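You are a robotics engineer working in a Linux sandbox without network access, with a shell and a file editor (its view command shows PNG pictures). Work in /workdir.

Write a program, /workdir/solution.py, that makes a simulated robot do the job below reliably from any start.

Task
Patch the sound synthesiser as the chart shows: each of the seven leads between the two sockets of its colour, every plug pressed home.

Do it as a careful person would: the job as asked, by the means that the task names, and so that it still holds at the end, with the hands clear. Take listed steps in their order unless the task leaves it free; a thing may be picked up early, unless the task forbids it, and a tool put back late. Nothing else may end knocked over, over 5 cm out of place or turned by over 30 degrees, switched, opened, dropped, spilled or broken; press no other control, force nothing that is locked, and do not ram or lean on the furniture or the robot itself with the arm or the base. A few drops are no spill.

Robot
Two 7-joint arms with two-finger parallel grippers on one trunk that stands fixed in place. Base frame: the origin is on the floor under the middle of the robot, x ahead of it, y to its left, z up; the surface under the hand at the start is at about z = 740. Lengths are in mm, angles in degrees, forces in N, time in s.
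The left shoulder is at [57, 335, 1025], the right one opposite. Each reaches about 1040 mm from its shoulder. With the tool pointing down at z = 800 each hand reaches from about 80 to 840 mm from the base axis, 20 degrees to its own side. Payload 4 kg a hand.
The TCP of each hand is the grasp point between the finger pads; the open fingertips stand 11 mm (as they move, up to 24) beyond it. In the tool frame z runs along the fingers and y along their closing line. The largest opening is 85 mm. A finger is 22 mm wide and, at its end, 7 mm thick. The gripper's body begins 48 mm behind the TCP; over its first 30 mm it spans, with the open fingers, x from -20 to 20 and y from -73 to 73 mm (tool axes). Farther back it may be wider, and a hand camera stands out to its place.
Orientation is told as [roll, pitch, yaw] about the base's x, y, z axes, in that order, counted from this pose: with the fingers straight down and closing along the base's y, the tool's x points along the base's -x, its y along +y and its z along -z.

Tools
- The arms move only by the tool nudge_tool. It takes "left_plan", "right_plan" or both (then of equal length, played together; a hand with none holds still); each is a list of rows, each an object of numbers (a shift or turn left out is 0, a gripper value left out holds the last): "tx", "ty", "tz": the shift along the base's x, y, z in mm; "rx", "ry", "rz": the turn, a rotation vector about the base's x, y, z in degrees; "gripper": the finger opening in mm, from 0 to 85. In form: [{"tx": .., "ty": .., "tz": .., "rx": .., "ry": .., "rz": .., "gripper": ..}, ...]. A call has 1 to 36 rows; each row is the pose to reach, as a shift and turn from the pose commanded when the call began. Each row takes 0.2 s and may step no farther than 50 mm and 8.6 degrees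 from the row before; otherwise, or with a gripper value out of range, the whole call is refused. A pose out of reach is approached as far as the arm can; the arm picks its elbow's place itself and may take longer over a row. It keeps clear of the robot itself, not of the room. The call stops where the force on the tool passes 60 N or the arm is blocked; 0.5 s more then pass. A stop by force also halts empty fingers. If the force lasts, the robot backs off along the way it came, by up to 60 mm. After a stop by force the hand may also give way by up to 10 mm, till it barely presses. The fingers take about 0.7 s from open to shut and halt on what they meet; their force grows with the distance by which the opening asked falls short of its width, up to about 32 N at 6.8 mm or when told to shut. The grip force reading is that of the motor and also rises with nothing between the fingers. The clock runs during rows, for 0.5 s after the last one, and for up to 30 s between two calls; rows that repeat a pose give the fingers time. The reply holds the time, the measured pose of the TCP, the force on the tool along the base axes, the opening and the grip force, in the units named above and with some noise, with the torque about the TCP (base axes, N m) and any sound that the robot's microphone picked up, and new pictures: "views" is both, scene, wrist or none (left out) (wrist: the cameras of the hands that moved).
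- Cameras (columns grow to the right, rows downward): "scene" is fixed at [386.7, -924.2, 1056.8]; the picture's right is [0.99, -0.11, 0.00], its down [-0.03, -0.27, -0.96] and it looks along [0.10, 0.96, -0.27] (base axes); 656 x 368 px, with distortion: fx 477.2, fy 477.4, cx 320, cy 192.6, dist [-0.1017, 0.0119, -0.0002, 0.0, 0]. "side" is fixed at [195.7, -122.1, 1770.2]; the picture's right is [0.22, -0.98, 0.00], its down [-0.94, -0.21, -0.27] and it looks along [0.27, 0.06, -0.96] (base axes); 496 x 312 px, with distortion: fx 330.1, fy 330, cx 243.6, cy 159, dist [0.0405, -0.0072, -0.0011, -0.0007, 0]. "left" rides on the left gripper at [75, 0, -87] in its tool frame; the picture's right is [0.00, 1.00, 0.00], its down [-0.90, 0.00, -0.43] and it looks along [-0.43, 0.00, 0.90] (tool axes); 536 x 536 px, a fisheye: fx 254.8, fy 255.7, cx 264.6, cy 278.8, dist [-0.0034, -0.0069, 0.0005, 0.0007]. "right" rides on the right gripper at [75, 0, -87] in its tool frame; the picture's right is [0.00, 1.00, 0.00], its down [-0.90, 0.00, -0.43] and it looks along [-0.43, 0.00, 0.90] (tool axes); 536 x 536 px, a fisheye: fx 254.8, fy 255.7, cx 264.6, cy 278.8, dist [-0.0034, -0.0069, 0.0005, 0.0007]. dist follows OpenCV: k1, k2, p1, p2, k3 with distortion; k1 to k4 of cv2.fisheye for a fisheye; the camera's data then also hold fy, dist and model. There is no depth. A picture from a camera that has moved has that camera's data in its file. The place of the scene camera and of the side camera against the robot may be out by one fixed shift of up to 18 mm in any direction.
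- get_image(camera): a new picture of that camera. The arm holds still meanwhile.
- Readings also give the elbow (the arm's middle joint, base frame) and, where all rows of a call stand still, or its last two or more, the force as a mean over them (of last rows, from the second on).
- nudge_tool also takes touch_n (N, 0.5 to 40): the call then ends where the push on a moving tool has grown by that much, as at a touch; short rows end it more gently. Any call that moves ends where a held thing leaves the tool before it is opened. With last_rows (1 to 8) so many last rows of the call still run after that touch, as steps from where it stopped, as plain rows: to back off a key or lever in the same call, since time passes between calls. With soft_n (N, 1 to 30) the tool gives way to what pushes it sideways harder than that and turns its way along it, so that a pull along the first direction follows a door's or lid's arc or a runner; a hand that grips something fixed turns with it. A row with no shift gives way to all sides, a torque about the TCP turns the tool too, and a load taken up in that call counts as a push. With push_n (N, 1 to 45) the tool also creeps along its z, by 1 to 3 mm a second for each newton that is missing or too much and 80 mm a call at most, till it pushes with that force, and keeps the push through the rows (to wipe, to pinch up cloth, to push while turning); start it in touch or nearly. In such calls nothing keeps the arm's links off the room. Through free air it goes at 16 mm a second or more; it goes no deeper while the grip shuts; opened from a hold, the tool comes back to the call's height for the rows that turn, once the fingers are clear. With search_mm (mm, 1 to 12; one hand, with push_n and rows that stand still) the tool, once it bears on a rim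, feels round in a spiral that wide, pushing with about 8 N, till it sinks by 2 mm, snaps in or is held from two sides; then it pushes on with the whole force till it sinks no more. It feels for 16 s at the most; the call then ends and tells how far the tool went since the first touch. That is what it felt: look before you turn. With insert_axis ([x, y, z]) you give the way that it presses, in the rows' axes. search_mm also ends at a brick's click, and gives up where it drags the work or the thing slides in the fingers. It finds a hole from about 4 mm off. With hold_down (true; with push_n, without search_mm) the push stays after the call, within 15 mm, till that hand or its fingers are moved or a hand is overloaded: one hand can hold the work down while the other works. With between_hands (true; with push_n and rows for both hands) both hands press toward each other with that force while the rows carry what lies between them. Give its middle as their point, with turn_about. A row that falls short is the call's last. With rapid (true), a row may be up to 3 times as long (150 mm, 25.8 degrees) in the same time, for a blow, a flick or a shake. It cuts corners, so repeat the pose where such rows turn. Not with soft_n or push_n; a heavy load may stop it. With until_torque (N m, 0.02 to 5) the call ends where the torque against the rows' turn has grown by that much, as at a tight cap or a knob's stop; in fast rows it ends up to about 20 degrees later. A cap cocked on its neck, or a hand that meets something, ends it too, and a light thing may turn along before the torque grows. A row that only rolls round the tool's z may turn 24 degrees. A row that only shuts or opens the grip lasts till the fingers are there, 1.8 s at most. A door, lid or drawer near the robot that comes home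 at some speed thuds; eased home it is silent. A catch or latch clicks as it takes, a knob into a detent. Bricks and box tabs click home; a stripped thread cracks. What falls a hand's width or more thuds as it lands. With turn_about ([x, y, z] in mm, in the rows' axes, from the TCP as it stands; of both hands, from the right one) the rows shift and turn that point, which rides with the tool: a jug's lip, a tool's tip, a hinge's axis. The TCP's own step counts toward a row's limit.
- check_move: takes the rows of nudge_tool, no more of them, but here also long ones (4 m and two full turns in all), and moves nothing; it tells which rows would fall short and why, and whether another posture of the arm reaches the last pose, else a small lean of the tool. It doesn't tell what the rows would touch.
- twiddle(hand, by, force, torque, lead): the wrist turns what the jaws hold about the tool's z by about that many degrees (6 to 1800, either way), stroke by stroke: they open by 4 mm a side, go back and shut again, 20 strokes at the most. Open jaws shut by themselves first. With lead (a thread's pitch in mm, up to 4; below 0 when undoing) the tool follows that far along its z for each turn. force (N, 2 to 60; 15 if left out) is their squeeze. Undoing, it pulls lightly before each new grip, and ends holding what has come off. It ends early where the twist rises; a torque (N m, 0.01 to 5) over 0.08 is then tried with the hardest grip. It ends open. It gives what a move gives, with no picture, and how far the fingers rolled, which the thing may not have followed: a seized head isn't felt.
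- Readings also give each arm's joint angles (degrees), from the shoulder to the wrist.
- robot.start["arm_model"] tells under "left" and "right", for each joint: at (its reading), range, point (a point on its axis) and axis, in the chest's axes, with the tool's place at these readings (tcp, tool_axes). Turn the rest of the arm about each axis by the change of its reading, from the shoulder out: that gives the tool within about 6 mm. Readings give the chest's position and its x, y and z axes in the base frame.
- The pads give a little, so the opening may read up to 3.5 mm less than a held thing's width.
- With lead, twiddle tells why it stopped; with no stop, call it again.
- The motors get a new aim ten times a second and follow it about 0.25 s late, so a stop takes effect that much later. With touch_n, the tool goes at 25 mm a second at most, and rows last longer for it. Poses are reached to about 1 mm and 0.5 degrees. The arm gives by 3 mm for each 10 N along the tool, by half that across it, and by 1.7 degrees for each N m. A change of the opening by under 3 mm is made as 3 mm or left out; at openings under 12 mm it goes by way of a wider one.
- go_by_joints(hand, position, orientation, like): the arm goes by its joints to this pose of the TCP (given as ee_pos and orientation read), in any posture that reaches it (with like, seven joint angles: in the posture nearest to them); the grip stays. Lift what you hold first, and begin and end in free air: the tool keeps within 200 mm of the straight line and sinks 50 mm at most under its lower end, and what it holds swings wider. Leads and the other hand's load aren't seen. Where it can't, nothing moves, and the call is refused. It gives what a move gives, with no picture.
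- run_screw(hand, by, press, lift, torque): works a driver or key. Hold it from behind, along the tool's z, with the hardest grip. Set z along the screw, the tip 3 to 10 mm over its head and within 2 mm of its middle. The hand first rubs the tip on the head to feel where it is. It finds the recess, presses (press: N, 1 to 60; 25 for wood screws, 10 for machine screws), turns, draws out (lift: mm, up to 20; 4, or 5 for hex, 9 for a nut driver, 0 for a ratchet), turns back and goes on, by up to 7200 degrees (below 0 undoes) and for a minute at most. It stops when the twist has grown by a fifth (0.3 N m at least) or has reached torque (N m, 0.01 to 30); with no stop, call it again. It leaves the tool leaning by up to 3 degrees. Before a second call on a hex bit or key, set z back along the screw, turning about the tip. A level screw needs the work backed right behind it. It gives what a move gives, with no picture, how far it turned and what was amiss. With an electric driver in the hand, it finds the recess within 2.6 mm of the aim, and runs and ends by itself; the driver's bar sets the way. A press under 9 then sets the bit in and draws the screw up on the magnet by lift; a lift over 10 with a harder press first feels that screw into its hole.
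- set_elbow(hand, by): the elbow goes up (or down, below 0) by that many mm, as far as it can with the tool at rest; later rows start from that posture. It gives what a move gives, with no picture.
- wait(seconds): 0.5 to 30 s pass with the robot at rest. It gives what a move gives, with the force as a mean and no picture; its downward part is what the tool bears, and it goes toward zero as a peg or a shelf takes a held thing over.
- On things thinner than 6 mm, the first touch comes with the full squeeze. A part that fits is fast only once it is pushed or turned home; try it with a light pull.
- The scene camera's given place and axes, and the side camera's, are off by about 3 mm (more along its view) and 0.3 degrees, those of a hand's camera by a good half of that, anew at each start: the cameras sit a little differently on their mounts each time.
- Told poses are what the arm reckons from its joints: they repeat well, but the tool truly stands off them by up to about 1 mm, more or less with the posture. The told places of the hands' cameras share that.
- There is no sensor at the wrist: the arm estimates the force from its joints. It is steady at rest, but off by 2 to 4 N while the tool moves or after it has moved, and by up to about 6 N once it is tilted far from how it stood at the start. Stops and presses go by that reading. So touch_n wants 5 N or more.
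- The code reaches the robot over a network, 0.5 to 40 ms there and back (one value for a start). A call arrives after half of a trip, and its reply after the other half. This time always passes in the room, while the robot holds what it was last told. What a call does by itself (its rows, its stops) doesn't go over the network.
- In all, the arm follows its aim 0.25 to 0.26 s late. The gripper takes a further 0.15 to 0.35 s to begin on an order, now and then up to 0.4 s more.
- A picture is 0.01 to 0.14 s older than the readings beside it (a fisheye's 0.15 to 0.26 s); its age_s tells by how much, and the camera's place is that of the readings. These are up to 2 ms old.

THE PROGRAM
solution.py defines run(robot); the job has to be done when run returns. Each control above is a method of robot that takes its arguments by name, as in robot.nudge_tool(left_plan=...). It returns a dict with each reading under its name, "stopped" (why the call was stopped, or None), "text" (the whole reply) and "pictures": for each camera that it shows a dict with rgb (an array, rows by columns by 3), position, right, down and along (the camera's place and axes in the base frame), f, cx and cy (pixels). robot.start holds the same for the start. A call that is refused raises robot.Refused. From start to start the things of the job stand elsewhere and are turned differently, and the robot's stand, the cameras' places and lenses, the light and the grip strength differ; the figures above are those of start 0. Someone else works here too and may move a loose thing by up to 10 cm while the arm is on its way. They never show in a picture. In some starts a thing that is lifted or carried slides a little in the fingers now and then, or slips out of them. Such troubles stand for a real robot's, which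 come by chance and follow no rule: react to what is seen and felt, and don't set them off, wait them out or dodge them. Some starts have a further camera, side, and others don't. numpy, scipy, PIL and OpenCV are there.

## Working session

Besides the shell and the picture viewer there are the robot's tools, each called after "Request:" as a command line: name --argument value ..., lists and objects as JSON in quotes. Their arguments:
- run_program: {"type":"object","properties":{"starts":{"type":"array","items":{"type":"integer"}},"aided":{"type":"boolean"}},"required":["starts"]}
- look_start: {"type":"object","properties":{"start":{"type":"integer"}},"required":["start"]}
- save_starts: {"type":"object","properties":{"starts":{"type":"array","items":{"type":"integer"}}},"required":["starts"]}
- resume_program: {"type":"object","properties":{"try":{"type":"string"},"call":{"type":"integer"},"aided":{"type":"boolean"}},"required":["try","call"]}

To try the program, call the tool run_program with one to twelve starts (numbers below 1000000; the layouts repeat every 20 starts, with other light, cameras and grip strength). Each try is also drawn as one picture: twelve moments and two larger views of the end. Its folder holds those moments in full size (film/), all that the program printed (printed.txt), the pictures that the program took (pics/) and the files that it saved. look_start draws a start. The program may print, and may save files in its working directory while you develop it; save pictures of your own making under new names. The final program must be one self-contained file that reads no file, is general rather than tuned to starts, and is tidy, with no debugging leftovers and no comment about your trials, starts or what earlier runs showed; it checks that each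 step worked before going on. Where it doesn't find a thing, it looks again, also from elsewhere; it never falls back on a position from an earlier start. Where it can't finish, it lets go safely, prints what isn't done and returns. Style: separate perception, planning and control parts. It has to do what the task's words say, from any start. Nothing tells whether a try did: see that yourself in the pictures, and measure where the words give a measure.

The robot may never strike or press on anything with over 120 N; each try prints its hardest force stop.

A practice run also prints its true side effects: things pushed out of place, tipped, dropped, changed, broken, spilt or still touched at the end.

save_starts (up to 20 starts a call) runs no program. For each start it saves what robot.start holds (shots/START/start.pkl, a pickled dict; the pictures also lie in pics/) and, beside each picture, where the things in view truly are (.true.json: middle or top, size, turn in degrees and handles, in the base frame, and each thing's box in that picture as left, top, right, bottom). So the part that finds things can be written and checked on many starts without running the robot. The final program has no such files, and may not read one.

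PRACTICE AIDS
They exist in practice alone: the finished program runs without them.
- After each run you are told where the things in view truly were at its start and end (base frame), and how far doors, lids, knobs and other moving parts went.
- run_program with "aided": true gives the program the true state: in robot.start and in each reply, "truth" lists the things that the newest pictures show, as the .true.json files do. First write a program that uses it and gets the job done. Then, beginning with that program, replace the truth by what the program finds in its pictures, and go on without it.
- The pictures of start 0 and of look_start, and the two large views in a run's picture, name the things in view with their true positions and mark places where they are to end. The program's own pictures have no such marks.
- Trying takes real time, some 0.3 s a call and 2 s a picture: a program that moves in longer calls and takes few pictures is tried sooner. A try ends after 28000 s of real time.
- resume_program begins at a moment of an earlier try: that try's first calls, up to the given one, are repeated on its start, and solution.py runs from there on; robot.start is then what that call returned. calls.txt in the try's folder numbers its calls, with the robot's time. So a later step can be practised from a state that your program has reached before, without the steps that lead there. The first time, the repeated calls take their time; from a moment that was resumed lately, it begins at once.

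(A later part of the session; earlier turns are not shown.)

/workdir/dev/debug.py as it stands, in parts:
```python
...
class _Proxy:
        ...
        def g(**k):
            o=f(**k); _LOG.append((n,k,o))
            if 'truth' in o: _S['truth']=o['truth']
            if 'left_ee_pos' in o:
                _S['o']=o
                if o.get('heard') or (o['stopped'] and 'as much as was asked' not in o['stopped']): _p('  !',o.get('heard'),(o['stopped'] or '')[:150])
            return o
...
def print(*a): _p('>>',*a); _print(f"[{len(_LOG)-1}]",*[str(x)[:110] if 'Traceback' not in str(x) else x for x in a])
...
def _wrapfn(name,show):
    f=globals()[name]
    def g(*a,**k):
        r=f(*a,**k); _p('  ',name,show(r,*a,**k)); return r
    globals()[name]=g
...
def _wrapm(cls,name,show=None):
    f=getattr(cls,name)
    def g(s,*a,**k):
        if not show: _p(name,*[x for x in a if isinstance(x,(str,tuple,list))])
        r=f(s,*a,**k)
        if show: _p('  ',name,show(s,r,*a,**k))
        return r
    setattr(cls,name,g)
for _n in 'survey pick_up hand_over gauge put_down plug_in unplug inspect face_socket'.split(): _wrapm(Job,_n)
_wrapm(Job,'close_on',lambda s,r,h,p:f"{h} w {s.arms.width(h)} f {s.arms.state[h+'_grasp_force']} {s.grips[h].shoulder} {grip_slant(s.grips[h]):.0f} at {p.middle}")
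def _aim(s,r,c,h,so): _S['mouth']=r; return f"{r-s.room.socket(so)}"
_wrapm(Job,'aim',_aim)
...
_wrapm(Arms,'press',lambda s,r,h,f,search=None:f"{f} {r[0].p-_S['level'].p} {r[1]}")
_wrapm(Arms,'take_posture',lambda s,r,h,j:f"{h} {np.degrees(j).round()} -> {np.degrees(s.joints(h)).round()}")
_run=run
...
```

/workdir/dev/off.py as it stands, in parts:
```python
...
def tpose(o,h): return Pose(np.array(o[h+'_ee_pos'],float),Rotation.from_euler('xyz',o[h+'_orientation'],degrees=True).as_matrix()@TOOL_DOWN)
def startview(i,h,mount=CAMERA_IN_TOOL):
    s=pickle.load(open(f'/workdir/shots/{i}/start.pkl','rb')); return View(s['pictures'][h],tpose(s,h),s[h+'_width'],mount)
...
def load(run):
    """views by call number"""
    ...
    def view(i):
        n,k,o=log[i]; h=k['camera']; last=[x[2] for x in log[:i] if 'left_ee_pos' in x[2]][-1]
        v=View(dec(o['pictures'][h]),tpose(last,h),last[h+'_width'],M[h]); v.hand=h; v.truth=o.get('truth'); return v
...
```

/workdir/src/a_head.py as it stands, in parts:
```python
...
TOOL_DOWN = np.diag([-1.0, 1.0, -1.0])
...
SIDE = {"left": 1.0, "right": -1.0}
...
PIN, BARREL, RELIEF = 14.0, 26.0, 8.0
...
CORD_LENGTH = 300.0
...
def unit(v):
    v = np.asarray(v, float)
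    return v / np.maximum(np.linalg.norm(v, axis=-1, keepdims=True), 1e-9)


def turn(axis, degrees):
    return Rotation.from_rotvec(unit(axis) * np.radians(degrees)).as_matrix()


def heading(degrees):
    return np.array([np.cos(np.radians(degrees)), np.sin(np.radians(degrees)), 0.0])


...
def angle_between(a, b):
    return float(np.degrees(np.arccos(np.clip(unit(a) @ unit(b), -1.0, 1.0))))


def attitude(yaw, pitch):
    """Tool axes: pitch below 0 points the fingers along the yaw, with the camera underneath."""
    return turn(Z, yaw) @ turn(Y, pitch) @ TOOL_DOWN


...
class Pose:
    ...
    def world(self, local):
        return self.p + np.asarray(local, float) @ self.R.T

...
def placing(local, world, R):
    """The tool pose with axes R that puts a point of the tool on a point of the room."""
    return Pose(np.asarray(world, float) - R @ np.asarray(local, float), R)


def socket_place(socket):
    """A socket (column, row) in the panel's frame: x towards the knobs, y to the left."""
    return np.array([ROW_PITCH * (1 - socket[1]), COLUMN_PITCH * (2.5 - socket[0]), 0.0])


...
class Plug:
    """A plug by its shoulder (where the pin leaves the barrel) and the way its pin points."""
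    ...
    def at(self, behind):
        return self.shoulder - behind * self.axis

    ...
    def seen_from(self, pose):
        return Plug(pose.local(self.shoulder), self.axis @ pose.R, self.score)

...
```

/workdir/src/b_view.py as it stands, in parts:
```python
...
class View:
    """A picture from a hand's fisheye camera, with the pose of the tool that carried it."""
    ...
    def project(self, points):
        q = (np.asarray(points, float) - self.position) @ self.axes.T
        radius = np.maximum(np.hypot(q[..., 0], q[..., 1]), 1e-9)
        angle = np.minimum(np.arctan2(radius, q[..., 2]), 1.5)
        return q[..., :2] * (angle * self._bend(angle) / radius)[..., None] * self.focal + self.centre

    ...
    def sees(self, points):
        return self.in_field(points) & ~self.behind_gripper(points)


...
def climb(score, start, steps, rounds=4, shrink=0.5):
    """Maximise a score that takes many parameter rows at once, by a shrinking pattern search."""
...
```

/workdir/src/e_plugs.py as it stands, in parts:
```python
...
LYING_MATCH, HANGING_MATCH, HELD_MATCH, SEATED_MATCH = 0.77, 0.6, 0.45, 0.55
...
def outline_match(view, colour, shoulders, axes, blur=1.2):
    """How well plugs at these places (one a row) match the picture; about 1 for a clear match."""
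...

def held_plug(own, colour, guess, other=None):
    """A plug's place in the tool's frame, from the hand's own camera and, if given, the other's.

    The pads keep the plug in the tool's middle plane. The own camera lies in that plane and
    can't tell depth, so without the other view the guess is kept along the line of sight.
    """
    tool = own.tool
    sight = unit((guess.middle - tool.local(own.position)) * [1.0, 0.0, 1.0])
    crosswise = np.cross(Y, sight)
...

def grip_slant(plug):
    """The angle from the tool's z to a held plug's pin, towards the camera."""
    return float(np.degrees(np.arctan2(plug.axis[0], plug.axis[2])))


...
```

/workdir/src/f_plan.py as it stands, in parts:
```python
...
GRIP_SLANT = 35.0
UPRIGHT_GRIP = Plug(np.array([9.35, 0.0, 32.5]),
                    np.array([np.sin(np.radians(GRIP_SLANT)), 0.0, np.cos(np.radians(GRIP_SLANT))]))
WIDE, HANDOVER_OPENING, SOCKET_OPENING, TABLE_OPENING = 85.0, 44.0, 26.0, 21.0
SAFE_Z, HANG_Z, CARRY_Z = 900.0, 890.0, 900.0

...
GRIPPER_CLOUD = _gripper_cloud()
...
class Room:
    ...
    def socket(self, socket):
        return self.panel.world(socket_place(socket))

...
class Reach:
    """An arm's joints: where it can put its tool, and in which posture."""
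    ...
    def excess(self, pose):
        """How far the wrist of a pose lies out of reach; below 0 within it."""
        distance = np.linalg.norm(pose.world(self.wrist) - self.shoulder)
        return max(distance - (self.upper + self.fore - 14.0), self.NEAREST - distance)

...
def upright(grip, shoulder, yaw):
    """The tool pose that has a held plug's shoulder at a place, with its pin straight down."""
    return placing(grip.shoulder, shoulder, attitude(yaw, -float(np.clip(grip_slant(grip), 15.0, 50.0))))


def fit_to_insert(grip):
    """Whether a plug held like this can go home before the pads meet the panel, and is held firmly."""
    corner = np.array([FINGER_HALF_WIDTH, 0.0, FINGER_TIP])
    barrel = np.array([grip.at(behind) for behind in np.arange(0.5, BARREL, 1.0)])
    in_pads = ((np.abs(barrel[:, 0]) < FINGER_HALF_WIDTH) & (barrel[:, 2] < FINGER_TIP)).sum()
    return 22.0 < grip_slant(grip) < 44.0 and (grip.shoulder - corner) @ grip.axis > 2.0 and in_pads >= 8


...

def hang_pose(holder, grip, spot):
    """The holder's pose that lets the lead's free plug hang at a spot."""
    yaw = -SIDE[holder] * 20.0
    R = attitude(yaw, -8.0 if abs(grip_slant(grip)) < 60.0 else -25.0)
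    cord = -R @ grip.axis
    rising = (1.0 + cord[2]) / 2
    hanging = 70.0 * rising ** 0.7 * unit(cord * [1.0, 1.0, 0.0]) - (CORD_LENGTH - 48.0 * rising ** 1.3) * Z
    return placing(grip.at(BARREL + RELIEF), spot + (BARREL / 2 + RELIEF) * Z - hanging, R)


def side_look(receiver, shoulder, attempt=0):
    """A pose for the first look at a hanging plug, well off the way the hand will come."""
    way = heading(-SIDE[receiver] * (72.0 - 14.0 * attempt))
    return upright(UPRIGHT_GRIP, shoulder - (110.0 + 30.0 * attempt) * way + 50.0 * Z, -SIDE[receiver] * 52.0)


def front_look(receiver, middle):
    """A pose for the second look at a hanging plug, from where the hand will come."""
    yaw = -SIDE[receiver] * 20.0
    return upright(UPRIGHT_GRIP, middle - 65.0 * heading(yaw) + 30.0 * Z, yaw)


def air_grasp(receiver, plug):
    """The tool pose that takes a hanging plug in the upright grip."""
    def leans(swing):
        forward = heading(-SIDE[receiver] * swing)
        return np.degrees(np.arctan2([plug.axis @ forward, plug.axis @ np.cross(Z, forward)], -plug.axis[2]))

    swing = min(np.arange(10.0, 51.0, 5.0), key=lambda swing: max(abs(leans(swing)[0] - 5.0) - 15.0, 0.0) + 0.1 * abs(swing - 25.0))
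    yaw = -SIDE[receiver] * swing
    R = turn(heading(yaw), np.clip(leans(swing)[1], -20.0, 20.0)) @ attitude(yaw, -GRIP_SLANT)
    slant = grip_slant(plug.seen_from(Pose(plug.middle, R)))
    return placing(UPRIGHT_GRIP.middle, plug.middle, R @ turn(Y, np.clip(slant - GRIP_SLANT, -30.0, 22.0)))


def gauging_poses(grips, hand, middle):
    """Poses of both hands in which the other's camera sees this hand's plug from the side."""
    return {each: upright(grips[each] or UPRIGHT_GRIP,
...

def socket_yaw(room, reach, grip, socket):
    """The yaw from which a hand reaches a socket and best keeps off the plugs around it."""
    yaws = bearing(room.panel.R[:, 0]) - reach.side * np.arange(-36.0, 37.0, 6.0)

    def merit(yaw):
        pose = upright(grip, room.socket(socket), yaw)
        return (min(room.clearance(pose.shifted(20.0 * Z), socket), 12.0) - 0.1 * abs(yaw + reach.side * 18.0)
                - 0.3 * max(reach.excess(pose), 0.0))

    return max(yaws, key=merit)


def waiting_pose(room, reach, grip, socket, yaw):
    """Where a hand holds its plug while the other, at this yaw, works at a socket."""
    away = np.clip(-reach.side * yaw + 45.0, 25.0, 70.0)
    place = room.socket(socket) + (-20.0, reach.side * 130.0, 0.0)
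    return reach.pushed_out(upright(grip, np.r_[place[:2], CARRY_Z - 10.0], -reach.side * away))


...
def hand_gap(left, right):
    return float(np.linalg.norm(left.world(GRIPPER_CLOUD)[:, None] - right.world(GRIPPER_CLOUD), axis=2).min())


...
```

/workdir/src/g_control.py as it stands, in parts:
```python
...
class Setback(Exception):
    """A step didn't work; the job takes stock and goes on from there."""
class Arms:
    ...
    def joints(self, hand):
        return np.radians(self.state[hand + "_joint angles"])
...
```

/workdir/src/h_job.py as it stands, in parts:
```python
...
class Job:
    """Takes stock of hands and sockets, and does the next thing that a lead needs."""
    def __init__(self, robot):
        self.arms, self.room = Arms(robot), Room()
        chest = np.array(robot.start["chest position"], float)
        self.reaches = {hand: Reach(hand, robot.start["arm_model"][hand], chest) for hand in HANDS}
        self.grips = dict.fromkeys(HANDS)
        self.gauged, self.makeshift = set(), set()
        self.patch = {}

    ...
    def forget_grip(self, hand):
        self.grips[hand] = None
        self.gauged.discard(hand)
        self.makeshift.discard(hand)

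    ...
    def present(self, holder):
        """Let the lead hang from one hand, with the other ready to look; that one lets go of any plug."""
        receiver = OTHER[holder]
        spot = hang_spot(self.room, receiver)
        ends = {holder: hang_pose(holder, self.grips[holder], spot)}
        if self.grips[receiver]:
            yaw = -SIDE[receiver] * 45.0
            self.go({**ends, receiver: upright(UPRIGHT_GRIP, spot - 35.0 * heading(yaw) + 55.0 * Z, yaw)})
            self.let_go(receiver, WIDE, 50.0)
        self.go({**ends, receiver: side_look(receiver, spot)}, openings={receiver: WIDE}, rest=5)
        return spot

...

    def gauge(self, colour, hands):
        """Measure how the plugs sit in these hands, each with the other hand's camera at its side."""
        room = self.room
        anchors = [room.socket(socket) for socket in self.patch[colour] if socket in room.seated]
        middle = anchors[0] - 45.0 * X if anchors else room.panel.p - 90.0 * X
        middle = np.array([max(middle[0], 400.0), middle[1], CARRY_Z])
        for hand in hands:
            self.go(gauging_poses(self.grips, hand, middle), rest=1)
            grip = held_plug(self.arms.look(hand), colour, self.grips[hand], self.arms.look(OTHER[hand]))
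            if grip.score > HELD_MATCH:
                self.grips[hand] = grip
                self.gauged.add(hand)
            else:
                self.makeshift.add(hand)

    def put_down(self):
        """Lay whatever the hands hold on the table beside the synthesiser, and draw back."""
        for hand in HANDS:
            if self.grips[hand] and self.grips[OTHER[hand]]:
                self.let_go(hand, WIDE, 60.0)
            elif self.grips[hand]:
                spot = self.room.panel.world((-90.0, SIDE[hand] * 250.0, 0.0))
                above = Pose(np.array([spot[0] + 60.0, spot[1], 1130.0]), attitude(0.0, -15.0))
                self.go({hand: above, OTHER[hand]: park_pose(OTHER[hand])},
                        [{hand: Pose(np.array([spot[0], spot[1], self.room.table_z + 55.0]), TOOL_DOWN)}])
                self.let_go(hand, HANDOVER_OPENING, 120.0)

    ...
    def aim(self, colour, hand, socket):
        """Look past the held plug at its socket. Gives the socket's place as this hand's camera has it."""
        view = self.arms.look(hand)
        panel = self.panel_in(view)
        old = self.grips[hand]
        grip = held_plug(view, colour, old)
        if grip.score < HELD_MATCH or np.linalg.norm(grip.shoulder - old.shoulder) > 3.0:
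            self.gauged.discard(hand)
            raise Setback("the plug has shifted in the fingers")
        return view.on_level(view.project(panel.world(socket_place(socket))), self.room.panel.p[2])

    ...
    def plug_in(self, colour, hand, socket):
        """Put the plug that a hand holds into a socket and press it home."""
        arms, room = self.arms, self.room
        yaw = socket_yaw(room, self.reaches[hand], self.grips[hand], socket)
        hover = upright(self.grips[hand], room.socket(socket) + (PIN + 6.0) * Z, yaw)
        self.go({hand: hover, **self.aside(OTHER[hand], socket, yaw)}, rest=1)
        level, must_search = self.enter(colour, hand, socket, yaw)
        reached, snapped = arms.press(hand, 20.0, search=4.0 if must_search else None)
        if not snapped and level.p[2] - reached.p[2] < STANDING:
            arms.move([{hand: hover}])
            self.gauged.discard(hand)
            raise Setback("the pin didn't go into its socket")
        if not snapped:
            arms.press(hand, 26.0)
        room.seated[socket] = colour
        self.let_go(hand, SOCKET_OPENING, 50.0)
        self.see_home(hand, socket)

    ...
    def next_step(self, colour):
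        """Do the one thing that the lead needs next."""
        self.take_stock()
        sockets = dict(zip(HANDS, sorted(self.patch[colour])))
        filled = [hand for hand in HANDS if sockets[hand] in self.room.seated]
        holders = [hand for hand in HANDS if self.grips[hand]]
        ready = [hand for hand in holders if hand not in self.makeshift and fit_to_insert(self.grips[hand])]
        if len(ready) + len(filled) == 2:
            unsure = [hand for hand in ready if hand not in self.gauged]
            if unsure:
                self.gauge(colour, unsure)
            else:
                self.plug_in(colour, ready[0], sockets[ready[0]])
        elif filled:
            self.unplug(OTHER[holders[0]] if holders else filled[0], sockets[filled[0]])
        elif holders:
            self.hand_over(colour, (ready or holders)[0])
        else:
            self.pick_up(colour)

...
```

```bash
cd /workdir && cut -c1-230 runs/013_start1/trace.txt | tail -n +3
```

```text
[4|8]    take_posture left [ 20.  36. -77.  93.  71.  88.  76.] -> [ 30.  36. -69.  89.  73.  88.  75.]
[7|11] pick_up red
[14|22]    close_on left w 11.2 f 31.8 [14.2  0.  19. ] 90 at [562.1 133.7 745.5]
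[15|25] hand_over red left
[26|39]   swing [-12   2 -23]5 [ -9   5 -24]5 [ -9   6 -24]5 [ -9   6 -24]5 [ -9   6 -24]5 [ -9   6 -24]5 [ -9   6 -24]5 [ -9   6 -24]5 [ -9   6 -24]5
[27|39]    hanging_plug 1 0.96 off [  3.5  31.7 -52. ] tilt 10 err [ 14.   26.2 -18.1] tilt 5/170
[29|41]    hanging_plug 2 0.98 off [-12.5 -23.6   4.5] tilt 5 err [ 1.3  1.2 -0.7] tilt 5/170
[31|44]    close_on right w 10.9 f 31.7 [10.7  0.  32.5] 35 at [393.5  87.9 868.3]
[31|44] hand_over red right
[33|46]    take_posture right [ 17.  45. -68. 118.  95.  58.  66.] -> [ 18.  44. -66. 118.  94.  56.  66.]
[47|64]   swing [-31   0 -12]11 [-31   0 -12]11 [-31   0 -12]11 [-31   0 -12]11 [-31   0 -12]11 [-31   0 -12]11 [-31   0 -12]11 [-31   0 -12]11 [-31   0 -12]11
[48|64]    hanging_plug 1 1.00 off [-22.8 -17.7 -34.4] tilt 11 err [  8.2 -19.9 -12.6] tilt 11/132
[50|66]    hanging_plug 2 0.92 off [-7.7 23.   0.4] tilt 11 err [0.4 0.6 0.6] tilt 11/132
[52|70]    close_on left w 11.2 f 31.5 [ 9.5 -0.  32.3] 35 at [ 369.4 -259.9  881.5]
[52|70] gauge red ['left', 'right']
[55|72]    held_plug 2 0.88 [ 9.5 -0.  32.3] 34.8 -> [ 8.5  0.2 33.5] 37.6 tilt 2.5 err [ 1.3 -0.3 -0.4] tilt 1/107
[58|74]    held_plug 2 0.98 [10.7  0.  32.5] 35.3 -> [10.3  0.3 32. ] 39.5 tilt 4.1 err [ 2.   0.9 -0.8] tilt 1/-165
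[58|74] plug_in red left (0, 0)
[60|76]    held_plug 1 0.92 [ 8.5  0.2 33.5] 37.6 -> [ 8.9  0.2 34.6] 36.6 tilt 1.3 err [ 2.  -0.4 -2. ] tilt 3/137
[60|76]    aim [1.  2.7 0. ]
[62|80]    enter fwd/left/z [ 0.9 -0.1 -7. ] F [0.3, 0.1, 7.8] search False err [ 1.3  0.5 -0.7] tilt 3/136
[63|82]   ! snap 
[64|83]    press 20.0 [  1.6  -0.8 -14.2] True
[67|86]    standing_plug red (0, 0) h 0.0 m 0.87
[67|86] plug_in red right (1, 0)
[69|89]    held_plug 1 0.97 [10.3  0.3 32. ] 39.5 -> [10.3  0.2 32.9] 38.0 tilt 1.7 err [ 2.2  1.1 -1.2] tilt 3/160
[69|89]    aim [3.6 1.7 0. ]
[73|94]    enter fwd/left/z [-0.9  0.8 -6.7] F [1.0, 0.2, 0.8] search False err [ 2.9  0.3 -0.5] tilt 3/160
[75|97]    press 20.0 [-1.6  0.5 -7.8] False
[76|99]   ! snap 
[77|100]    press 26.0 [ -0.6   0.7 -13.9] True
[80|103]    standing_plug red (1, 0) h 0.5 m 0.97
[80|103] pick_up yellow
[87|114]    close_on right w 11.2 f 32.2 [14.4  0.  18.9] 90 at [ 435.3 -389.2  745.5]
[88|116] hand_over yellow right
[90|119]    take_posture right [-57.  25. -71.  97.  26.  77.  66.] -> [-56.  24. -67.  98.  24.  74.  62.]
[101|133]   swing [ -6 -20 -22]4 [ -6 -15 -23]3 [ -7 -14 -23]3 [ -7 -14 -23]3 [ -7 -14 -23]3 [ -7 -14 -23]3 [ -7 -14 -23]3 [ -7 -14 -23]3 [ -7 -14 -23]3
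[102|133]    hanging_plug 1 0.97 off [ -0.7 -26.  -41.5] tilt 4 err [  6.9 -12.4  -8.5] tilt 3/-171
[104|135]    hanging_plug 2 0.99 off [-6.  11.4 -6. ] tilt 3 err [ 1.3 -0.5 -1.5] tilt 3/-171
[106|138]    close_on left w 10.9 f 31.9 [10.4 -0.  32.7] 35 at [ 394.4 -274.3  868.5]
[106|138] hand_over yellow left
[120|158]   swing [-32   0 -11]10 [-32   0 -11]10 [-32   0 -11]10 [-32   0 -11]10 [-32   0 -11]10 [-32   0 -11]10 [-32   0 -11]10 [-32   0 -11]10 [-32   0 -11]10
[121|158]    hanging_plug 1 1.04 off [-22.8  20.6 -35.8] tilt 12 err [  9.2  22.3 -15. ] tilt 10/-128
[123|160]    hanging_plug 2 1.02 off [ -7.6 -24.1   1.8] tilt 9 err [ 1.3  0.4 -0.4] tilt 10/-128
[125|164]    close_on right w 11.2 f 31.0 [ 9.5  0.  32.6] 35 at [369.1  80.9 881.5]
[125|164] gauge yellow ['left', 'right']
[127|166]    take_posture right [ 22.  44. -70. 119.  87.  71.  74.] -> [ 30.  46. -64. 111.  84.  72.  74.]
[130|169]    held_plug 2 0.85 [10.4 -0.  32.7] 34.9 -> [ 9.   0.1 32.4] 38.4 tilt 3.8 err [ 1.7 -0.7 -0.8] tilt 1/165
[133|170]    held_plug 2 0.86 [ 9.5  0.  32.6] 34.8 -> [ 9.7  0.1 31.5] 38.8 tilt 4.0 err [ 1.7  0.6 -0.4] tilt 1/-103
[133|170] plug_in yellow left (1, 1)
[135|173]    held_plug 1 0.77 [ 9.   0.1 32.4] 38.4 -> [ 8.2 -0.1 32.8] 36.9 tilt 1.5 err [ 3.1 -0.4 -1.2] tilt 3/-166
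[135|173]    aim [1.5 3.  0. ]
[137|176]    enter fwd/left/z [ 0.6 -0.5 -7.4] F [0.2, 1.5, 5.7] search False err [ 2.4 -0.2 -1.1] tilt 4/-166
[139|179]    press 20.0 [ 0.3 -0.7 -8.7] False
[140|182]   ! snap 
[141|182]    press 26.0 [  0.9  -1.1 -14.6] True
[144|185]    standing_plug yellow (1, 1) h -1.0 m 0.80
[144|185] plug_in yellow right (2, 0)
[146|188]    held_plug 1 0.88 [ 9.7  0.1 31.5] 38.8 -> [ 9.6  0.  32.1] 38.6 tilt 0.3 err [ 2.   0.6 -0.2] tilt 2/-136
[146|188]    aim [4.7 1.8 0. ]
[152|194]    held_plug 1 0.95 [ 8.7  0.1 33.6] 38.8 -> [ 8.4  0.2 34.2] 38.8 tilt 0.2 err [ 4.3  1.  -0.9] tilt 2/-136
[152|194]    aim [4.9 2.2 0. ]
[154|197]    enter fwd/left/z [-0.9  0.2 -7.9] F [-2.4, -0.1, 7.0] search False err [ 4.3  1.4 -0.6] tilt 2/-136
[155|199]   ! snap 
[156|200]    press 20.0 [ -0.7   0.3 -14.2] True
[159|202]    standing_plug yellow (2, 0) h 1.0 m 0.92
[159|202] inspect
[162|205]    standing_plug red (0, 0) h 1.0 m 0.94
[162|205]    standing_plug red (0, 0) h 2.0 m 0.65
[162|205]    standing_plug red (1, 0) h 1.5 m 0.93
[162|205]    standing_plug red (1, 0) h 1.0 m 1.00
[162|205]    standing_plug yellow (1, 1) h 1.5 m 0.78
[162|205]    standing_plug yellow (1, 1) h 1.0 m 0.87
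[162|205]    standing_plug yellow (2, 0) h -1.0 m 0.75
[162|205]    standing_plug yellow (2, 0) h 1.5 m 0.89
[162|205] put_down
[163|208] >> Not patched: orange, blue, purple, green, white
```

```bash
cd /workdir && cut -c1-200 runs/013_start7/trace.txt | sed -n 1,26p | grep -v read_chart; python3 - <<'E'
import pickle,re
for s,ks in ((7,(51,)),(2,(122,)),(5,(15,146))):
    L=pickle.load(open(f'runs/013_start{s}/log.pkl','rb'))
    for k in ks:
        n,a,o=L[k]
        print('==',s,k,n,{x:len(v) for x,v in a.items() if 'plan' in x})
        print('\n'.join(l for l in o['text'].split('\n') if re.search('pos|orient|joint a|reach|stopp|elbow',l) and 'chest' not in l))
E
```

```text
[2|19]    take_posture left [-52.  45. -93.  95.  49.  85. 136.] -> [-54.  48. -90.  90.  48.  90. 144.]
[4|23]    take_posture right [-15.  35. -78.  82.  35.  89. 120.] -> [-10.  37. -77.  76.  36.  94. 119.]
[6|26] survey ['red', 'yellow', 'orange', 'blue', 'purple', 'green', 'white']
[9|30] pick_up red
[16|41]    close_on left w 11.2 f 41.4 [13.9  0.  19.5] 90 at [580.2 317.3 745.5]
[17|44] hand_over red left
[28|58]   swing [ -2 -28 -19]8 [ -5 -20 -21]7 [ -8 -13 -22]6 [-10  -8 -23]6 [-10  -8 -23]6 [-10  -8 -23]6 [-10  -8 -23]6 [-10  -8 -23]6 [-10  -8 -23]6
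[29|58]    hanging_plug 1 1.00 off [ -3.7   2.6 -41. ] tilt 3 err [ 6.2 10.2 -8. ] tilt 6/154
[31|60]    hanging_plug 2 0.97 off [ -5.7 -10.9  -4.8] tilt 3 err [ 1.  -0.4  0.2] tilt 6/154
[33|63]    close_on right w 11.2 f 41.9 [ 8.9  0.  32.7] 35 at [432.1 202.7 870.2]
[33|63] hand_over red right
[47|82]   swing [-20   5 -20]22 [-20   5 -20]22 [-20   5 -20]22 [-20   5 -20]22 [-20   5 -20]22 [-20   5 -20]22 [-20   5 -20]22 [-20   5 -20]22 [-20   5 -20]22
[48|82]    hanging_plug 1 1.02 off [-18.6   1.4 -31.2] tilt 4 err [ 1.2 -4.3 -1.2] tilt 22/124
[50|84]    hanging_plug 2 1.02 off [ -2.4   5.4 -11.2] tilt 22 err [ 0.4 -2.5 -0.1] tilt 22/124
[51|86] >> red lead: the left hand fell short by 51 mm and 7 degrees
[51|86] hand_over red right
[62|98]   swing [-20   5 -20]22 [-20   5 -20]22 [-20   5 -20]22 [-20   5 -20]22 [-20   5 -20]22 [-20   5 -20]22 [-20   5 -20]22 [-20   5 -20]22 [-20   5 -20]22
[63|98]    hanging_plug 1 1.01 off [-18.    0.4 -31.9] tilt 7 err [ 2.  -5.8 -2. ] tilt 22/124
[65|100]    hanging_plug 2 1.02 off [-2.9  7.4 -9.8] tilt 21 err [ 0.5 -2.1  0.6] tilt 22/124
[66|102] >> red lead: the left hand fell short by 49 mm and 6 degrees
[66|102] hand_over red right
[77|114]   swing [-24   3 -22]22 [-24   3 -22]22 [-24   3 -22]22 [-24   3 -22]22 [-24   3 -22]22 [-24   3 -22]22 [-24   3 -22]22 [-24   3 -22]22 [-24   3 -22]22
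[78|114]    hanging_plug 1 1.00 off [-22.3  -1.  -34.4] tilt 9 err [ 1.9 -5.5 -2.6] tilt 22/123
[80|116]    hanging_plug 2 1.02 off [-3.7  8.9 -8.7] tilt 21 err [-0.2 -0.4  1. ] tilt 22/123
[81|118] >> red lead: the left hand fell short by 48 mm and 5 degrees
== 7 51 nudge_tool {'left_plan': 7}
left_ee_pos: [382.3, -130.4, 931.9]
left_orientation: [14.6, -25.8, -18.9]
left_joint angles: [45.6, 45.0, -45.5, 82.9, 61.9, 77.8, 90.2]
left_elbow: [271.0, 124.9, 1326.0]
left hand out of reach, approached as far as the arm can: row 4 (row 4: the arm would meet the other arm; short by 16.0 mm and 7.0 degrees)
right_ee_pos: [367.2, -156.1, 1170.0]
right_orientation: [-0.1, -8.0, 20.0]
right_joint angles: [-38.2, 23.4, -102.1, 83.1, 28.6, 95.1, 140.5]
right_elbow: [179.0, -440.0, 1413.0]
== 2 122 nudge_tool {'right_plan': 7}
left_ee_pos: [407.0, 148.4, 1168.9]
left_orientation: [-0.1, -7.7, -19.6]
left_joint angles: [-28.1, 27.7, -94.9, 77.5, 33.4, 97.4, 140.3]
left_elbow: [221.9, 430.1, 1400.1]
right_ee_pos: [422.5, 122.6, 931.7]
right_orientation: [-16.1, -26.1, 19.0]
right_joint angles: [43.1, 46.4, -44.6, 80.1, 63.3, 78.1, 94.4]
right_elbow: [285.1, -129.2, 1317.9]
right hand out of reach, approached as far as the arm can: row 4 (row 4: the arm would meet the other arm; short by 13.0 mm and 5.0 degrees)
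== 5 15 nudge_tool {'left_plan': 9}
left_ee_pos: [528.5, 144.4, 940.5]
left_orientation: [-0.1, 0.1, 130.9]
left_joint angles: [25.2, 31.3, 6.1, 84.1, -3.5, 64.6, 30.5]
left_elbow: [260.0, 242.0, 1384.1]
right_ee_pos: [430.3, -299.5, 979.4]
right_orientation: [0.1, -10.0, 0.3]
right_joint angles: [-55.7, 25.9, -82.6, 112.5, 35.3, 58.9, 139.0]
right_elbow: [150.9, -483.0, 1406.0]
stopped in row 7 (left hand): the held thing left the tool; the commanded pose is now the measured one
== 5 146 nudge_tool {'right_plan': 7}
left_ee_pos: [335.3, 91.9, 1170.3]
left_orientation: [-0.1, -8.1, -20.0]
left_joint angles: [-17.0, 31.8, -106.9, 81.3, 39.0, 102.4, 119.0]
left_elbow: [263.0, 406.0, 1386.0]
right_ee_pos: [351.4, 64.9, 932.3]
right_orientation: [-13.7, -25.7, 18.3]
right_joint angles: [36.5, 40.8, -56.4, 98.2, 64.4, 77.3, 80.6]
right_elbow: [283.0, -175.1, 1347.1]
right hand out of reach, approached as far as the arm can: row 4 (row 4: the arm would meet the other arm; short by 14.0 mm and 6.0 degrees)
```

```bash
cd /workdir && for s in 5 2 7; do echo == $s; grep -v "read_chart\|hanging_plug 1\|standing_plug\|inspect" runs/013_start$s/trace.txt | sed -E 's/swing (\[[^]]*\][0-9]+ \[[^]]*\][0-9]+ \[[^]]*\][0-9]+ \[[^]]*\][0-9]+).*/swing \1/' | awk -v s=$s -F'[][|]' '(s==5&&$2<105)||(s==2&&$2<84)||(s==7&&$2>150)' | cut -c1-150; done
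```

```text
== 5
[2|19]    take_posture right [-44.  39. -74.  89.  38.  79. 147.] -> [-42.  40. -71.  86.  38.  82. 149.]
[4|22] survey ['red', 'yellow', 'orange', 'blue', 'purple', 'green', 'white']
[7|25] pick_up red
[14|37]    close_on left w 11.2 f 34.9 [14.8 -0.  19. ] 90 at [529.7 143.5 745.5]
[15|38]   ! thud stopped in row 7 (left hand): the held thing left the tool; the commanded pose is now the measured one
[15|38] >> red lead: stopped in row 7 (left hand): the held thing left the tool; the commanded pose is now the measured one
[15|38] pick_up red
[15|38] survey ['red']
[25|54]    close_on left w 11.2 f 34.4 [13.6  0.  20.3] 90 at [571.5 172.1 745.5]
[26|56] hand_over red left
[28|61]    take_posture left [-10.  43. -62.  67.  37.  91.   6.] -> [-10.  43. -57.  67.  35.  87.   2.]
[39|75]   swing [-17  -5 -21]5 [-13   2 -21]4 [-11   6 -21]4 [-11   6 -21]4
[42|78]    hanging_plug 2 0.97 off [ -6.3 -10.6  -6.2] tilt 5 err [-0.  -0.3 -1.1] tilt 4/170
[44|82]    close_on right w 10.8 f 34.9 [ 9.5 -0.  32.4] 35 at [398.2  70.6 870.9]
[44|82] hand_over red right
[46|84]    take_posture right [ 13.  45. -70. 117.  91.  57.  72.] -> [ 14.  43. -68. 117.  89.  55.  72.]
[60|101]   swing [-30   0 -13]13 [-30   0 -13]13 [-30   0 -13]13 [-30   0 -13]13
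[63|103]    hanging_plug 2 0.93 off [-11.9  33.5   7.7] tilt 13 err [ 0.2 -0.8 -1.2] tilt 13/127
[65|106]    close_on left w 11.2 f 34.6 [ 9.  -0.  32.9] 35 at [ 379.1 -276.5  878.8]
[65|106] gauge red ['left', 'right']
[68|109]    held_plug 2 0.98 [ 9.  -0.  32.9] 35.3 -> [ 8.6 -0.1 32.2] 38.8 tilt 3.7 err [ 1.3 -1.2 -0.9] tilt 1/100
[71|110]    held_plug 2 0.92 [ 9.5 -0.  32.4] 35.0 -> [ 9.1  0.4 33.1] 38.3 tilt 3.3 err [0.8 1.1 0.1] tilt 1/-164
[71|110] plug_in red left (0, 0)
[73|113]    held_plug 1 0.91 [ 8.6 -0.1 32.2] 38.8 -> [ 9.1 -0.2 32.8] 39.0 tilt 0.5 err [ 1.4  0.2 -1. ] tilt 2/134
[73|113]    aim [-1.3  1.5  0. ]
[76|117]    enter fwd/left/z [ 1.   0.1 -8.4] F [3.4, 0.5, 2.7] search False err [ 1.3 -0.2 -0.9] tilt 3/134
[78|120]    press 20.0 [ 1.  -0.5 -9.4] False
[80|124]    press 26.0 [  0.8  -0.6 -10.5] False
[86|130]    close_on left w 11.2 f 34.4 [ 9.5 -0.  32.8] 35 at [541.3  27.6 803.3]
[87|133]   ! snap 
[88|133]    press 22.0 [  3.7  -1.8 -12.8] True
[91|136] plug_in red right (1, 0)
[93|139]    held_plug 1 0.92 [ 9.1  0.4 33.1] 38.3 -> [ 9.4  0.  33.9] 38.3 tilt 0.2 err [ 1.9  0.2 -0.8] tilt 3/166
[93|139]    aim [0.2 1.  0. ]
[97|144]    enter fwd/left/z [-0.   0.5 -7.8] F [-3.2, -1.7, 9.5] search False err [ 0.8  1.2 -0.4] tilt 3/167
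[98|146]   ! snap 
[99|147]    press 20.0 [  0.    0.6 -14.8] True
[102|149] pick_up yellow
== 2
[2|12]    take_posture left [-29.  35. -78.  86.  38.  83. 131.] -> [-34.  36. -78.  85.  35.  87. 137.]
[4|15]    take_posture right [-35.  31. -89.  89.  32.  90. 127.] -> [-31.  31. -86.  85.  31.  93. 126.]
[6|17] survey ['red', 'yellow', 'orange', 'blue', 'purple', 'green', 'white']
[9|20] pick_up red
[16|32]    close_on left w 11.2 f 32.9 [13.4 -0.  20.4] 90 at [650.  222.8 745.5]
[17|34] hand_over red left
[19|36]    take_posture left [-11.  54. -71.  51.  52. 100.  60.] -> [-10.  54. -66.  48.  48.  98.  57.]
[30|51]   swing [  0  12 -21]2 [ -2  11 -22]2 [ -2  11 -22]2 [ -2  11 -22]2
[33|53]    hanging_plug 2 1.00 off [ -8.4 -15.7  -2.4] tilt 3 err [ 0.   0.  -0.2] tilt 2/166
[35|56]    close_on right w 11.2 f 32.6 [ 9.1  0.  32.6] 35 at [478.  132.9 870.8]
[35|56] hand_over red right
[49|75]   swing [-33   3 -12]10 [-33   3 -12]10 [-33   3 -12]10 [-33   3 -12]10
[52|77]    hanging_plug 2 0.94 off [-13.9  39.4  10.8] tilt 9 err [ 0.6 -1.2 -0.3] tilt 10/136
[54|80]    close_on left w 11.2 f 32.3 [ 9.4 -0.  33. ] 35 at [ 447.5 -216.6  880.7]
[54|80] gauge red ['left', 'right']
[57|83]    held_plug 2 0.94 [ 9.4 -0.  33. ] 34.8 -> [10.2  0.2 31.4] 38.8 tilt 4.0 err [ 0.4  0.2 -0.4] tilt 2/111
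[60|85]    held_plug 2 1.01 [ 9.1  0.  32.6] 35.2 -> [ 8.7  0.1 32.9] 37.2 tilt 1.8 err [ 1.   1.3 -0.7] tilt 1/-168
[60|85] plug_in red left (0, 0)
[62|87]    held_plug 1 0.92 [10.2  0.2 31.4] 38.8 -> [10.4  0.2 32.3] 38.3 tilt 0.4 err [ 0.2 -0.7 -0.3] tilt 2/144
[62|87]    aim [ 0.1 -0.2  0. ]
[64|90]    enter fwd/left/z [-0.2 -0.  -8.2] F [-3.0, 1.8, 5.6] search False err [-0.2 -0.6  0.5] tilt 2/144
[65|93]   ! snap 
[66|94]    press 20.0 [  0.7   0.  -15.1] True
[69|96] plug_in red right (1, 0)
[71|99]    held_plug 1 0.99 [ 8.7  0.1 32.9] 37.2 -> [ 9.  -0.2 33.7] 37.2 tilt 0.2 err [ 1.8  1.  -0.9] tilt 1/161
[71|99]    aim [-0.8 -0.3  0. ]
[75|104]    enter fwd/left/z [ 1.2  0.1 -8.3] F [1.9, 2.7, 2.9] search False err [ 0.8  1.  -0.4] tilt 2/161
[76|106]   ! snap 
[77|107]    press 20.0 [  1.8   0.8 -15.3] True
[80|110] pick_up yellow
== 7
[153|202]    close_on right w 11.2 f 42.2 [14.1  0.  18.7] 90 at [ 412.6 -118.4  745.5]
[154|205] hand_over yellow right
[156|207]    take_posture right [-15.  36. -79.  91.  36.  85.  32.] -> [-15.  34. -75.  92.  33.  80.  27.]
[167|221]   swing [-14   1 -23]3 [-13   0 -23]3 [-13   0 -23]3 [-13   0 -23]3
[170|223]    hanging_plug 2 1.00 off [-7.5 14.7 -3.2] tilt 3 err [ 0.1 -0.8 -0.5] tilt 3/-166
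[172|226]    close_on left w 11.2 f 41.7 [ 9.9 -0.  32.1] 35 at [ 428.1 -129.6  869.5]
[172|226] hand_over yellow left
[174|230]    take_posture left [ 22.  49. -64. 108.  94.  60.  73.] -> [ 23.  47. -62. 108.  93.  57.  73.]
[188|250]   swing [-32   1  -9]18 [-32   1  -9]18 [-32   1  -9]18 [-32   1  -9]18
[191|251]    hanging_plug 2 0.95 off [ -7.7 -23.9   0.6] tilt 17 err [ 1.   0.5 -0.7] tilt 18/-140
[193|255]    close_on right w 11.2 f 41.7 [10.1 -0.  32.3] 35 at [409.9 213.4 883.2]
[193|255] gauge yellow ['left', 'right']
[196|257]    held_plug 2 0.85 [ 9.9 -0.  32.1] 35.2 -> [ 9.5  0.2 31.3] 38.2 tilt 3.0 err [ 0.6 -1.4  1.1] tilt 1/170
[199|259]    held_plug 2 0.77 [10.1 -0.  32.3] 35.0 -> [10.   0.2 31.1] 40.0 tilt 5.1 err [-0.4  0.4 -0.2] tilt 1/-113
[199|259] plug_in yellow left (1, 1)
[201|261]    held_plug 1 0.84 [ 9.5  0.2 31.3] 38.2 -> [ 9.5  0.6 31.7] 38.2 tilt 0.3 err [ 1.6 -0.6  1.2] tilt 2/-159
[201|261]    aim [1.2 1.2 0. ]
[205|265]    held_plug 1 0.89 [ 8.5  0.1 33.6] 38.2 -> [ 8.7  0.1 34.4] 38.0 tilt 0.1 err [ 3.3 -2.1 -1.1] tilt 1/-159
[205|265]    aim [0.8 1.1 0. ]
[209|270]    enter fwd/left/z [ 0.3  0.6 -7.8] F [-2.2, 2.8, 7.4] search False err [ 3.2 -2.1 -0.1] tilt 2/-159
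[210|272]   ! snap 
[211|273]    press 20.0 [  0.8   0.1 -14. ] True
[214|275] plug_in yellow right (2, 0)
[216|278]    held_plug 1 0.78 [10.   0.2 31.1] 40.0 -> [10.7 -0.6 31.5] 41.5 tilt 1.4 err [ 0.8 -1.3  0.2] tilt 4/-145
[216|278]    aim [1.  2.4 0. ]
[220|282]    held_plug 1 0.79 [ 9.3  0.3 32.9] 40.0 -> [ 9.5 -0.3 33.6] 40.0 tilt 0.2 err [ 3.  -0.2 -0.8] tilt 4/-145
[220|282]    aim [0.3 2.2 0. ]
[222|285]    enter fwd/left/z [ 0.4  0.8 -7.2] F [0.7, -2.5, 4.6] search False err [ 2.3  1.2 -0.6] tilt 4/-145
[223|287]   ! snap 
[224|288]    press 20.0 [  0.8   1.2 -14.4] True
[230|293] put_down
[231|295] >> Not patched: red, orange, blue, purple, green, white
```

```bash
cd /workdir && python3 - <<'E'
exec(open('/workdir/dev/off.py').read())
for s,k in ((7,51),(2,122),(5,146),(1,125),(1,52),(7,193)):
    o=pickle.load(open(f'runs/013_start{s}/log.pkl','rb'))[k][2]
    l,r=tpose(o,'left'),tpose(o,'right'); D=np.linalg.norm(l.world(GRIPPER_CLOUD)[:,None]-r.world(GRIPPER_CLOUD),axis=2); i,j=np.unravel_index(D.argmin(),D.shape)
    print(s,k,round(D.min()),GRIPPER_CLOUD[i],GRIPPER_CLOUD[j])
E
python3 - <<'E'
s=open('src/f_plan.py').read()
a=s.index('def hang_pose('); b=s.index('def socket_yaw(')
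s=s[:a]+'''def hang_pose(holder, grip, spot):
    """The holder's pose that lets the middle of the lead's free plug hang at a spot."""
    R = attitude(-SIDE[holder] * 50.0, -15.0)
    cord = -R @ grip.axis
    hanging = 35.0 * unit(cord * [1.0, 1.0, 0.0]) - (CORD_LENGTH - 45.0 * ((1.0 + cord[2]) / 2) ** 3) * Z
    return placing(grip.at(BARREL + RELIEF), spot + (BARREL / 2 + RELIEF) * Z - hanging, R)


def side_look(receiver, middle, attempt=0):
    """A pose for the first look at a hanging plug, well off the way the hand will come."""
    way = heading(-SIDE[receiver] * (78.0 - 14.0 * attempt))
    return upright(UPRIGHT_GRIP, middle - (95.0 + 30.0 * attempt) * way + 25.0 * Z, -SIDE[receiver] * 56.0)


def front_look(receiver, middle):
    """A pose for the second look at a hanging plug, from where the hand will come."""
    yaw = -SIDE[receiver] * 24.0
    return upright(UPRIGHT_GRIP, middle - 65.0 * heading(yaw) + 25.0 * Z, yaw)


def air_grasp(reach, plug, holder):
    """The tool pose that takes a hanging plug in the upright grip, clear of the holder's pose."""
    def grasp(swing, roll_share):
        yaw = -reach.side * swing
        roll = np.degrees(np.arctan2(plug.axis @ heading(yaw + 90.0), -plug.axis[2]))
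        R = turn(heading(yaw), roll_share * np.clip(roll, -25.0, 25.0)) @ attitude(yaw, -GRIP_SLANT)
        lean = grip_slant(plug.seen_from(Pose(plug.middle, R))) - GRIP_SLANT
        pose = placing(UPRIGHT_GRIP.middle, plug.middle, R @ turn(Y, np.clip(lean, -30.0, 24.0)))
        askew = angle_between(plug.axis, pose.R @ UPRIGHT_GRIP.axis)
        return pose, (0.5 * askew + 0.1 * abs(swing - 30.0) + 0.3 * max(lean - 8.0, 0.0) + 2.0 * max(lean - 24.0, 0.0)
                      + max(HAND_GAP - hand_gap(pose, holder), 0.0) + max(reach.excess(pose), 0.0))

    return min((grasp(swing, share) for swing in np.arange(10.0, 56.0, 5.0) for share in (1.0, 0.5, 0.0)),
               key=lambda option: option[1])[0]


'''+s[b:]
s=s.replace("SAFE_Z, HANG_Z, CARRY_Z = 900.0, 890.0, 900.0","SAFE_Z, HANG_Z, CARRY_Z = 900.0, 880.0, 890.0\nHAND_GAP = 50.0").replace("CARRY_Z - 10.0","CARRY_Z")
open('src/f_plan.py','w').write(s)

s=open('src/h_job.py').read()
a=s.index('    def gauge('); b=s.index('    def put_down(')
s=s[:a]+s[b:]
s=s.replace("self.gauged, self.makeshift = set(), set()","self.makeshift = set()").replace("        self.gauged.discard(hand)\n        self.makeshift.discard","        self.makeshift.discard")
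s=s.replace("air_grasp(receiver, plug)","air_grasp(self.reaches[receiver], plug, arms.pose(holder))")
s=s.replace("openings={receiver: WIDE}, rest=5)","openings={receiver: WIDE}, rest=11)")
s=s.replace('''        old = self.grips[hand]
        grip = held_plug(view, colour, old)
        if grip.score < HELD_MATCH or np.linalg.norm(grip.shoulder - old.shoulder) > 3.0:
            self.gauged.discard(hand)
            raise Setback("the plug has shifted in the fingers")
''','''        grip = held_plug(view, colour, self.grips[hand])
        if grip.score < HELD_MATCH or not fit_to_insert(grip):
            self.makeshift.add(hand)
            raise Setback("the plug has shifted in the fingers")
        self.grips[hand] = grip
''')
s=s.replace('''            self.gauged.discard(hand)
            raise Setback("the pin didn't''','''            raise Setback("the pin didn't''')
s=s.replace('''            unsure = [hand for hand in ready if hand not in self.gauged]
            if unsure:
                self.gauge(colour, unsure)
            else:
                self.plug_in(colour, ready[0], sockets[ready[0]])
''','''            self.plug_in(colour, ready[0], sockets[ready[0]])
''')
s=s.replace("spot - 35.0 * heading(yaw) + 55.0 * Z","spot - 35.0 * heading(yaw) + 40.0 * Z")
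open('src/h_job.py','w').write(s)

s=open('src/e_plugs.py').read()
a=s.index('def held_plug'); b=s.index('def grip_slant')
s=s[:a]+'''def held_plug(view, colour, guess):
    """A held plug's place in the tool's frame, as the hand's own camera has it.

    The pads keep the plug in the tool's middle plane, and the camera lies in that plane too:
    it tells how far the plug has slid, and by foreshortening how it has turned, but no depth.
    """
    tool = view.tool

    def plugs(params):
        slant = np.radians(grip_slant(guess) + params[:, 1])
        axes = np.stack([np.sin(slant), np.zeros_like(slant), np.cos(slant)], axis=1)
        return guess.middle * [1.0, 0.0, 1.0] + (params[:, :1] + BARREL / 2) * axes + params[:, 2:] * Y, axes

    def match(params, blur):
        shoulders, axes = plugs(params)
        return outline_match(view, colour, tool.world(shoulders), axes @ tool.R.T, blur)

    def score(params, blur):
        return match(params, blur) - (params ** 2) @ [0.0004, 0.004, 0.01]

    trials = np.array(list(itertools.product(range(-12, 13), range(-12, 13, 4), [0])), float)
    best, _ = climb(lambda params: score(params, 1.2), trials[np.argmax(score(trials, 1.8))], [0.8, 2.0, 0.4])
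    shoulders, axes = plugs(best[None])
    return Plug(shoulders[0], axes[0], float(match(best[None], 1.2)[0]))


'''+s[b:]
open('src/e_plugs.py','w').write(s)
for f in ('dev/debug.py','dev/mock.py'):
    s=open(f).read().replace('hand_over gauge put_down','hand_over put_down'); open(f,'w').write(s)
s=open('dev/debug.py').read()
s=s.replace('''def _aim(s,r,c,h,so): _S['mouth']=r; return f"{r-s.room.socket(so)}"''','''def _aim(s,r,c,h,so): _S['mouth']=r; return f"{r-s.room.socket(so)} viewfit {_S['pv'].world(socket_place(so))-r}"
_pi=Job.panel_in
def _pin(s,v): _S['pv']=_pi(s,v); return _S['pv']
Job.panel_in=_pin''')
s=s.replace("_wrapm(Arms,'take_posture',lambda s,r,h,j:f\"{h} {np.degrees(j).round()} -> {np.degrees(s.joints(h)).round()}\")","_wrapm(Arms,'take_posture',lambda s,r,h,j:f\"{h} {np.degrees(s.joints(h)).round().astype(int)}\")")
s=s.replace("for _n in 'survey","_wrapfn('air_grasp',lambda r,reach,plug,holder:f\"gap {hand_gap(r,holder):.0f} rpy {Rotation.from_matrix(r.R@TOOL_DOWN.T).as_euler('xyz',degrees=True).round()}\")\nfor _n in 'survey")
open('dev/debug.py','w').write(s)
E
(python3 dev/mock.py 0 1 3 4 9 6 > /tmp/m1.txt 2>&1 & python3 dev/mock.py 10 12 13 17 19 7 > /tmp/m2.txt 2>&1; wait); cat /tmp/m1.txt /tmp/m2.txt | uniq -c | cut -c1-200 | head -40
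python3 - <<'E'
exec(open('/workdir/dev/off.py').read())
st=pickle.load(open('shots/0/start.pkl','rb')); R=Reach('left',st['arm_model']['left'],np.array(st['chest position']))
spot=np.array([420,-200,880.]); H=hang_pose('right',UPRIGHT_GRIP,spot)
for b in range(0,360,45):
    p=Plug(spot+13*unit(np.tan(np.radians(22))*heading(b)-Z),unit(np.tan(np.radians(22))*heading(b)-Z)); g=air_grasp(R,p,H); l=p.seen_from(g)
    print(b,l.axis,round(grip_slant(l)),Rotation.from_matrix(g.R@TOOL_DOWN.T).as_euler('xyz',degrees=True),round(hand_gap(g,H)))
for P in (side_look('left',spot),front_look('left',spot)):
    v=startview(0,'left'); v2=View(st['pictures']['left'],P,85.); v2.axes=(v.axes@v.tool.R)@P.R.T
    print(round(hand_gap(P,H)),v2.project(spot),np.linalg.norm(spot-v2.position),[v2.sees(spot+np.array(d))[()] for d in ([0,0,0],[0,0,30],[30,0,0],[-30,0,0],[0,30,0],[0,-30,0])])
E
```

```text
7 51 21 [ -52.    0. -310.] [ 95.   0. -80.]
2 122 17 [ 95.   0. -80.] [ -52.    0. -310.]
5 146 21 [ 65. -24. -80.] [ -52.    0. -310.]
1 125 58 [ 11. -21.  24.] [ -52.    0. -250.]
1 52 49 [ -52.    0. -250.] [11. 21. 24.]
7 193 50 [ 95. -24. -80.] [ -52.    0. -310.]
      1 0 t 322 calls 182 seated 14 gap 36 plug_in/red gbj hand_over/red:r:37 hand_over/blu:r:15
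      1 1 t 336 calls 187 seated 14 gap 35 plug_in/yel gbj survey:l:16 hand_over/yel:r:6 plug_in/blu:l:18 pick_up/pur:r:16 hand_over/whi:r:2 hand_over/whi:r:11 plug_in/whi:r:0
      1 3 t 335 calls 182 seated 14 gap 37 plug_in/red gbj plug_in/red:l:24 hand_over/pur:l:4
      1 4 t 342 calls 187 seated 14 gap 34 plug_in/pur gbj study_chart:r:13 hand_over/red:l:21 hand_over/yel:r:3 plug_in/yel:l:20 plug_in/ora:r:4 hand_over/pur:r:5 plug_in/pur:l:15 plug_in/whi:r:10
      1 9 t 345 calls 187 seated 14 gap 36 plug_in/yel gbj hand_over/red:l:16 hand_over/red:r:3 plug_in/yel:l:15 hand_over/pur:r:5 plug_in/pur:l:9 hand_over/whi:r:1 plug_in/whi:r:3
      1 6 t 326 calls 182 seated 14 gap 36 plug_in/yel gbj hand_over/red:r:132 plug_in/red:l:28
      1 10 t 342 calls 189 seated 14 gap 36 plug_in/red gbj hand_over/red:l:22 hand_over/red:r:7 hand_over/ora:r:5 plug_in/ora:r:9 plug_in/ora:l:17 hand_over/pur:r:13 hand_over/gre:l:2 hand_over/whi:r
      1 12 t 345 calls 189 seated 14 gap 36 plug_in/blu gbj study_chart:l:11 study_chart:r:11 hand_over/yel:r:1 hand_over/ora:r:6 plug_in/blu:l:1 pick_up/pur:l:19 hand_over/gre:l:6 plug_in/gre:l:14
      1 13 t 348 calls 190 seated 14 gap 34 plug_in/ora gbj hand_over/red:l:22 hand_over/red:r:2 hand_over/ora:l:6 plug_in/ora:r:3 plug_in/blu:l:13 hand_over/pur:r:6 hand_over/gre:l:4 hand_over/gre:l:
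      1 17 t 325 calls 182 seated 14 gap 36 plug_in/pur gbj study_chart:l:95 study_chart:r:13
      1 19 t 332 calls 183 seated 14 gap 36 plug_in/red gbj study_chart:r:93 hand_over/red:l:22 plug_in/blu:l:22
      1 7 t 331 calls 185 seated 14 gap 36 plug_in/red gbj study_chart:l:108 study_chart:r:18 hand_over/ora:l:3 hand_over/blu:r:12 hand_over/gre:l:2 plug_in/whi:r:6
0 [ 0.57 -0.    0.82] 35 [ 18.94 -52.4  -45.21] 139
45 [ 0.57 -0.    0.82] 35 [ 27.19 -37.29 -47.29] 103
90 [0.57 0.   0.82] 35 [ 24.14 -27.25 -26.59] 52
135 [ 0.57 -0.    0.82] 35 [ -4.12 -13.32 -54.05] 24
180 [0.57 0.   0.82] 35 [-13.63 -16.67 -31.02] 57
225 [0.57 0.   0.82] 35 [-24.14 -27.25 -18.41] 98
270 [ 0.57 -0.    0.82] 35 [-26.65 -42.58 -11.24] 128
315 [ 0.57 -0.    0.82] 35 [-10.65 -55.75 -21.16] 140
138 [224.81 311.55] 229.78312771507586 [np.True_, np.True_, np.True_, np.True_, np.True_, np.True_]
95 [264.54 301.07] 205.79942753322302 [np.True_, np.True_, np.True_, np.True_, np.True_, np.True_]
```

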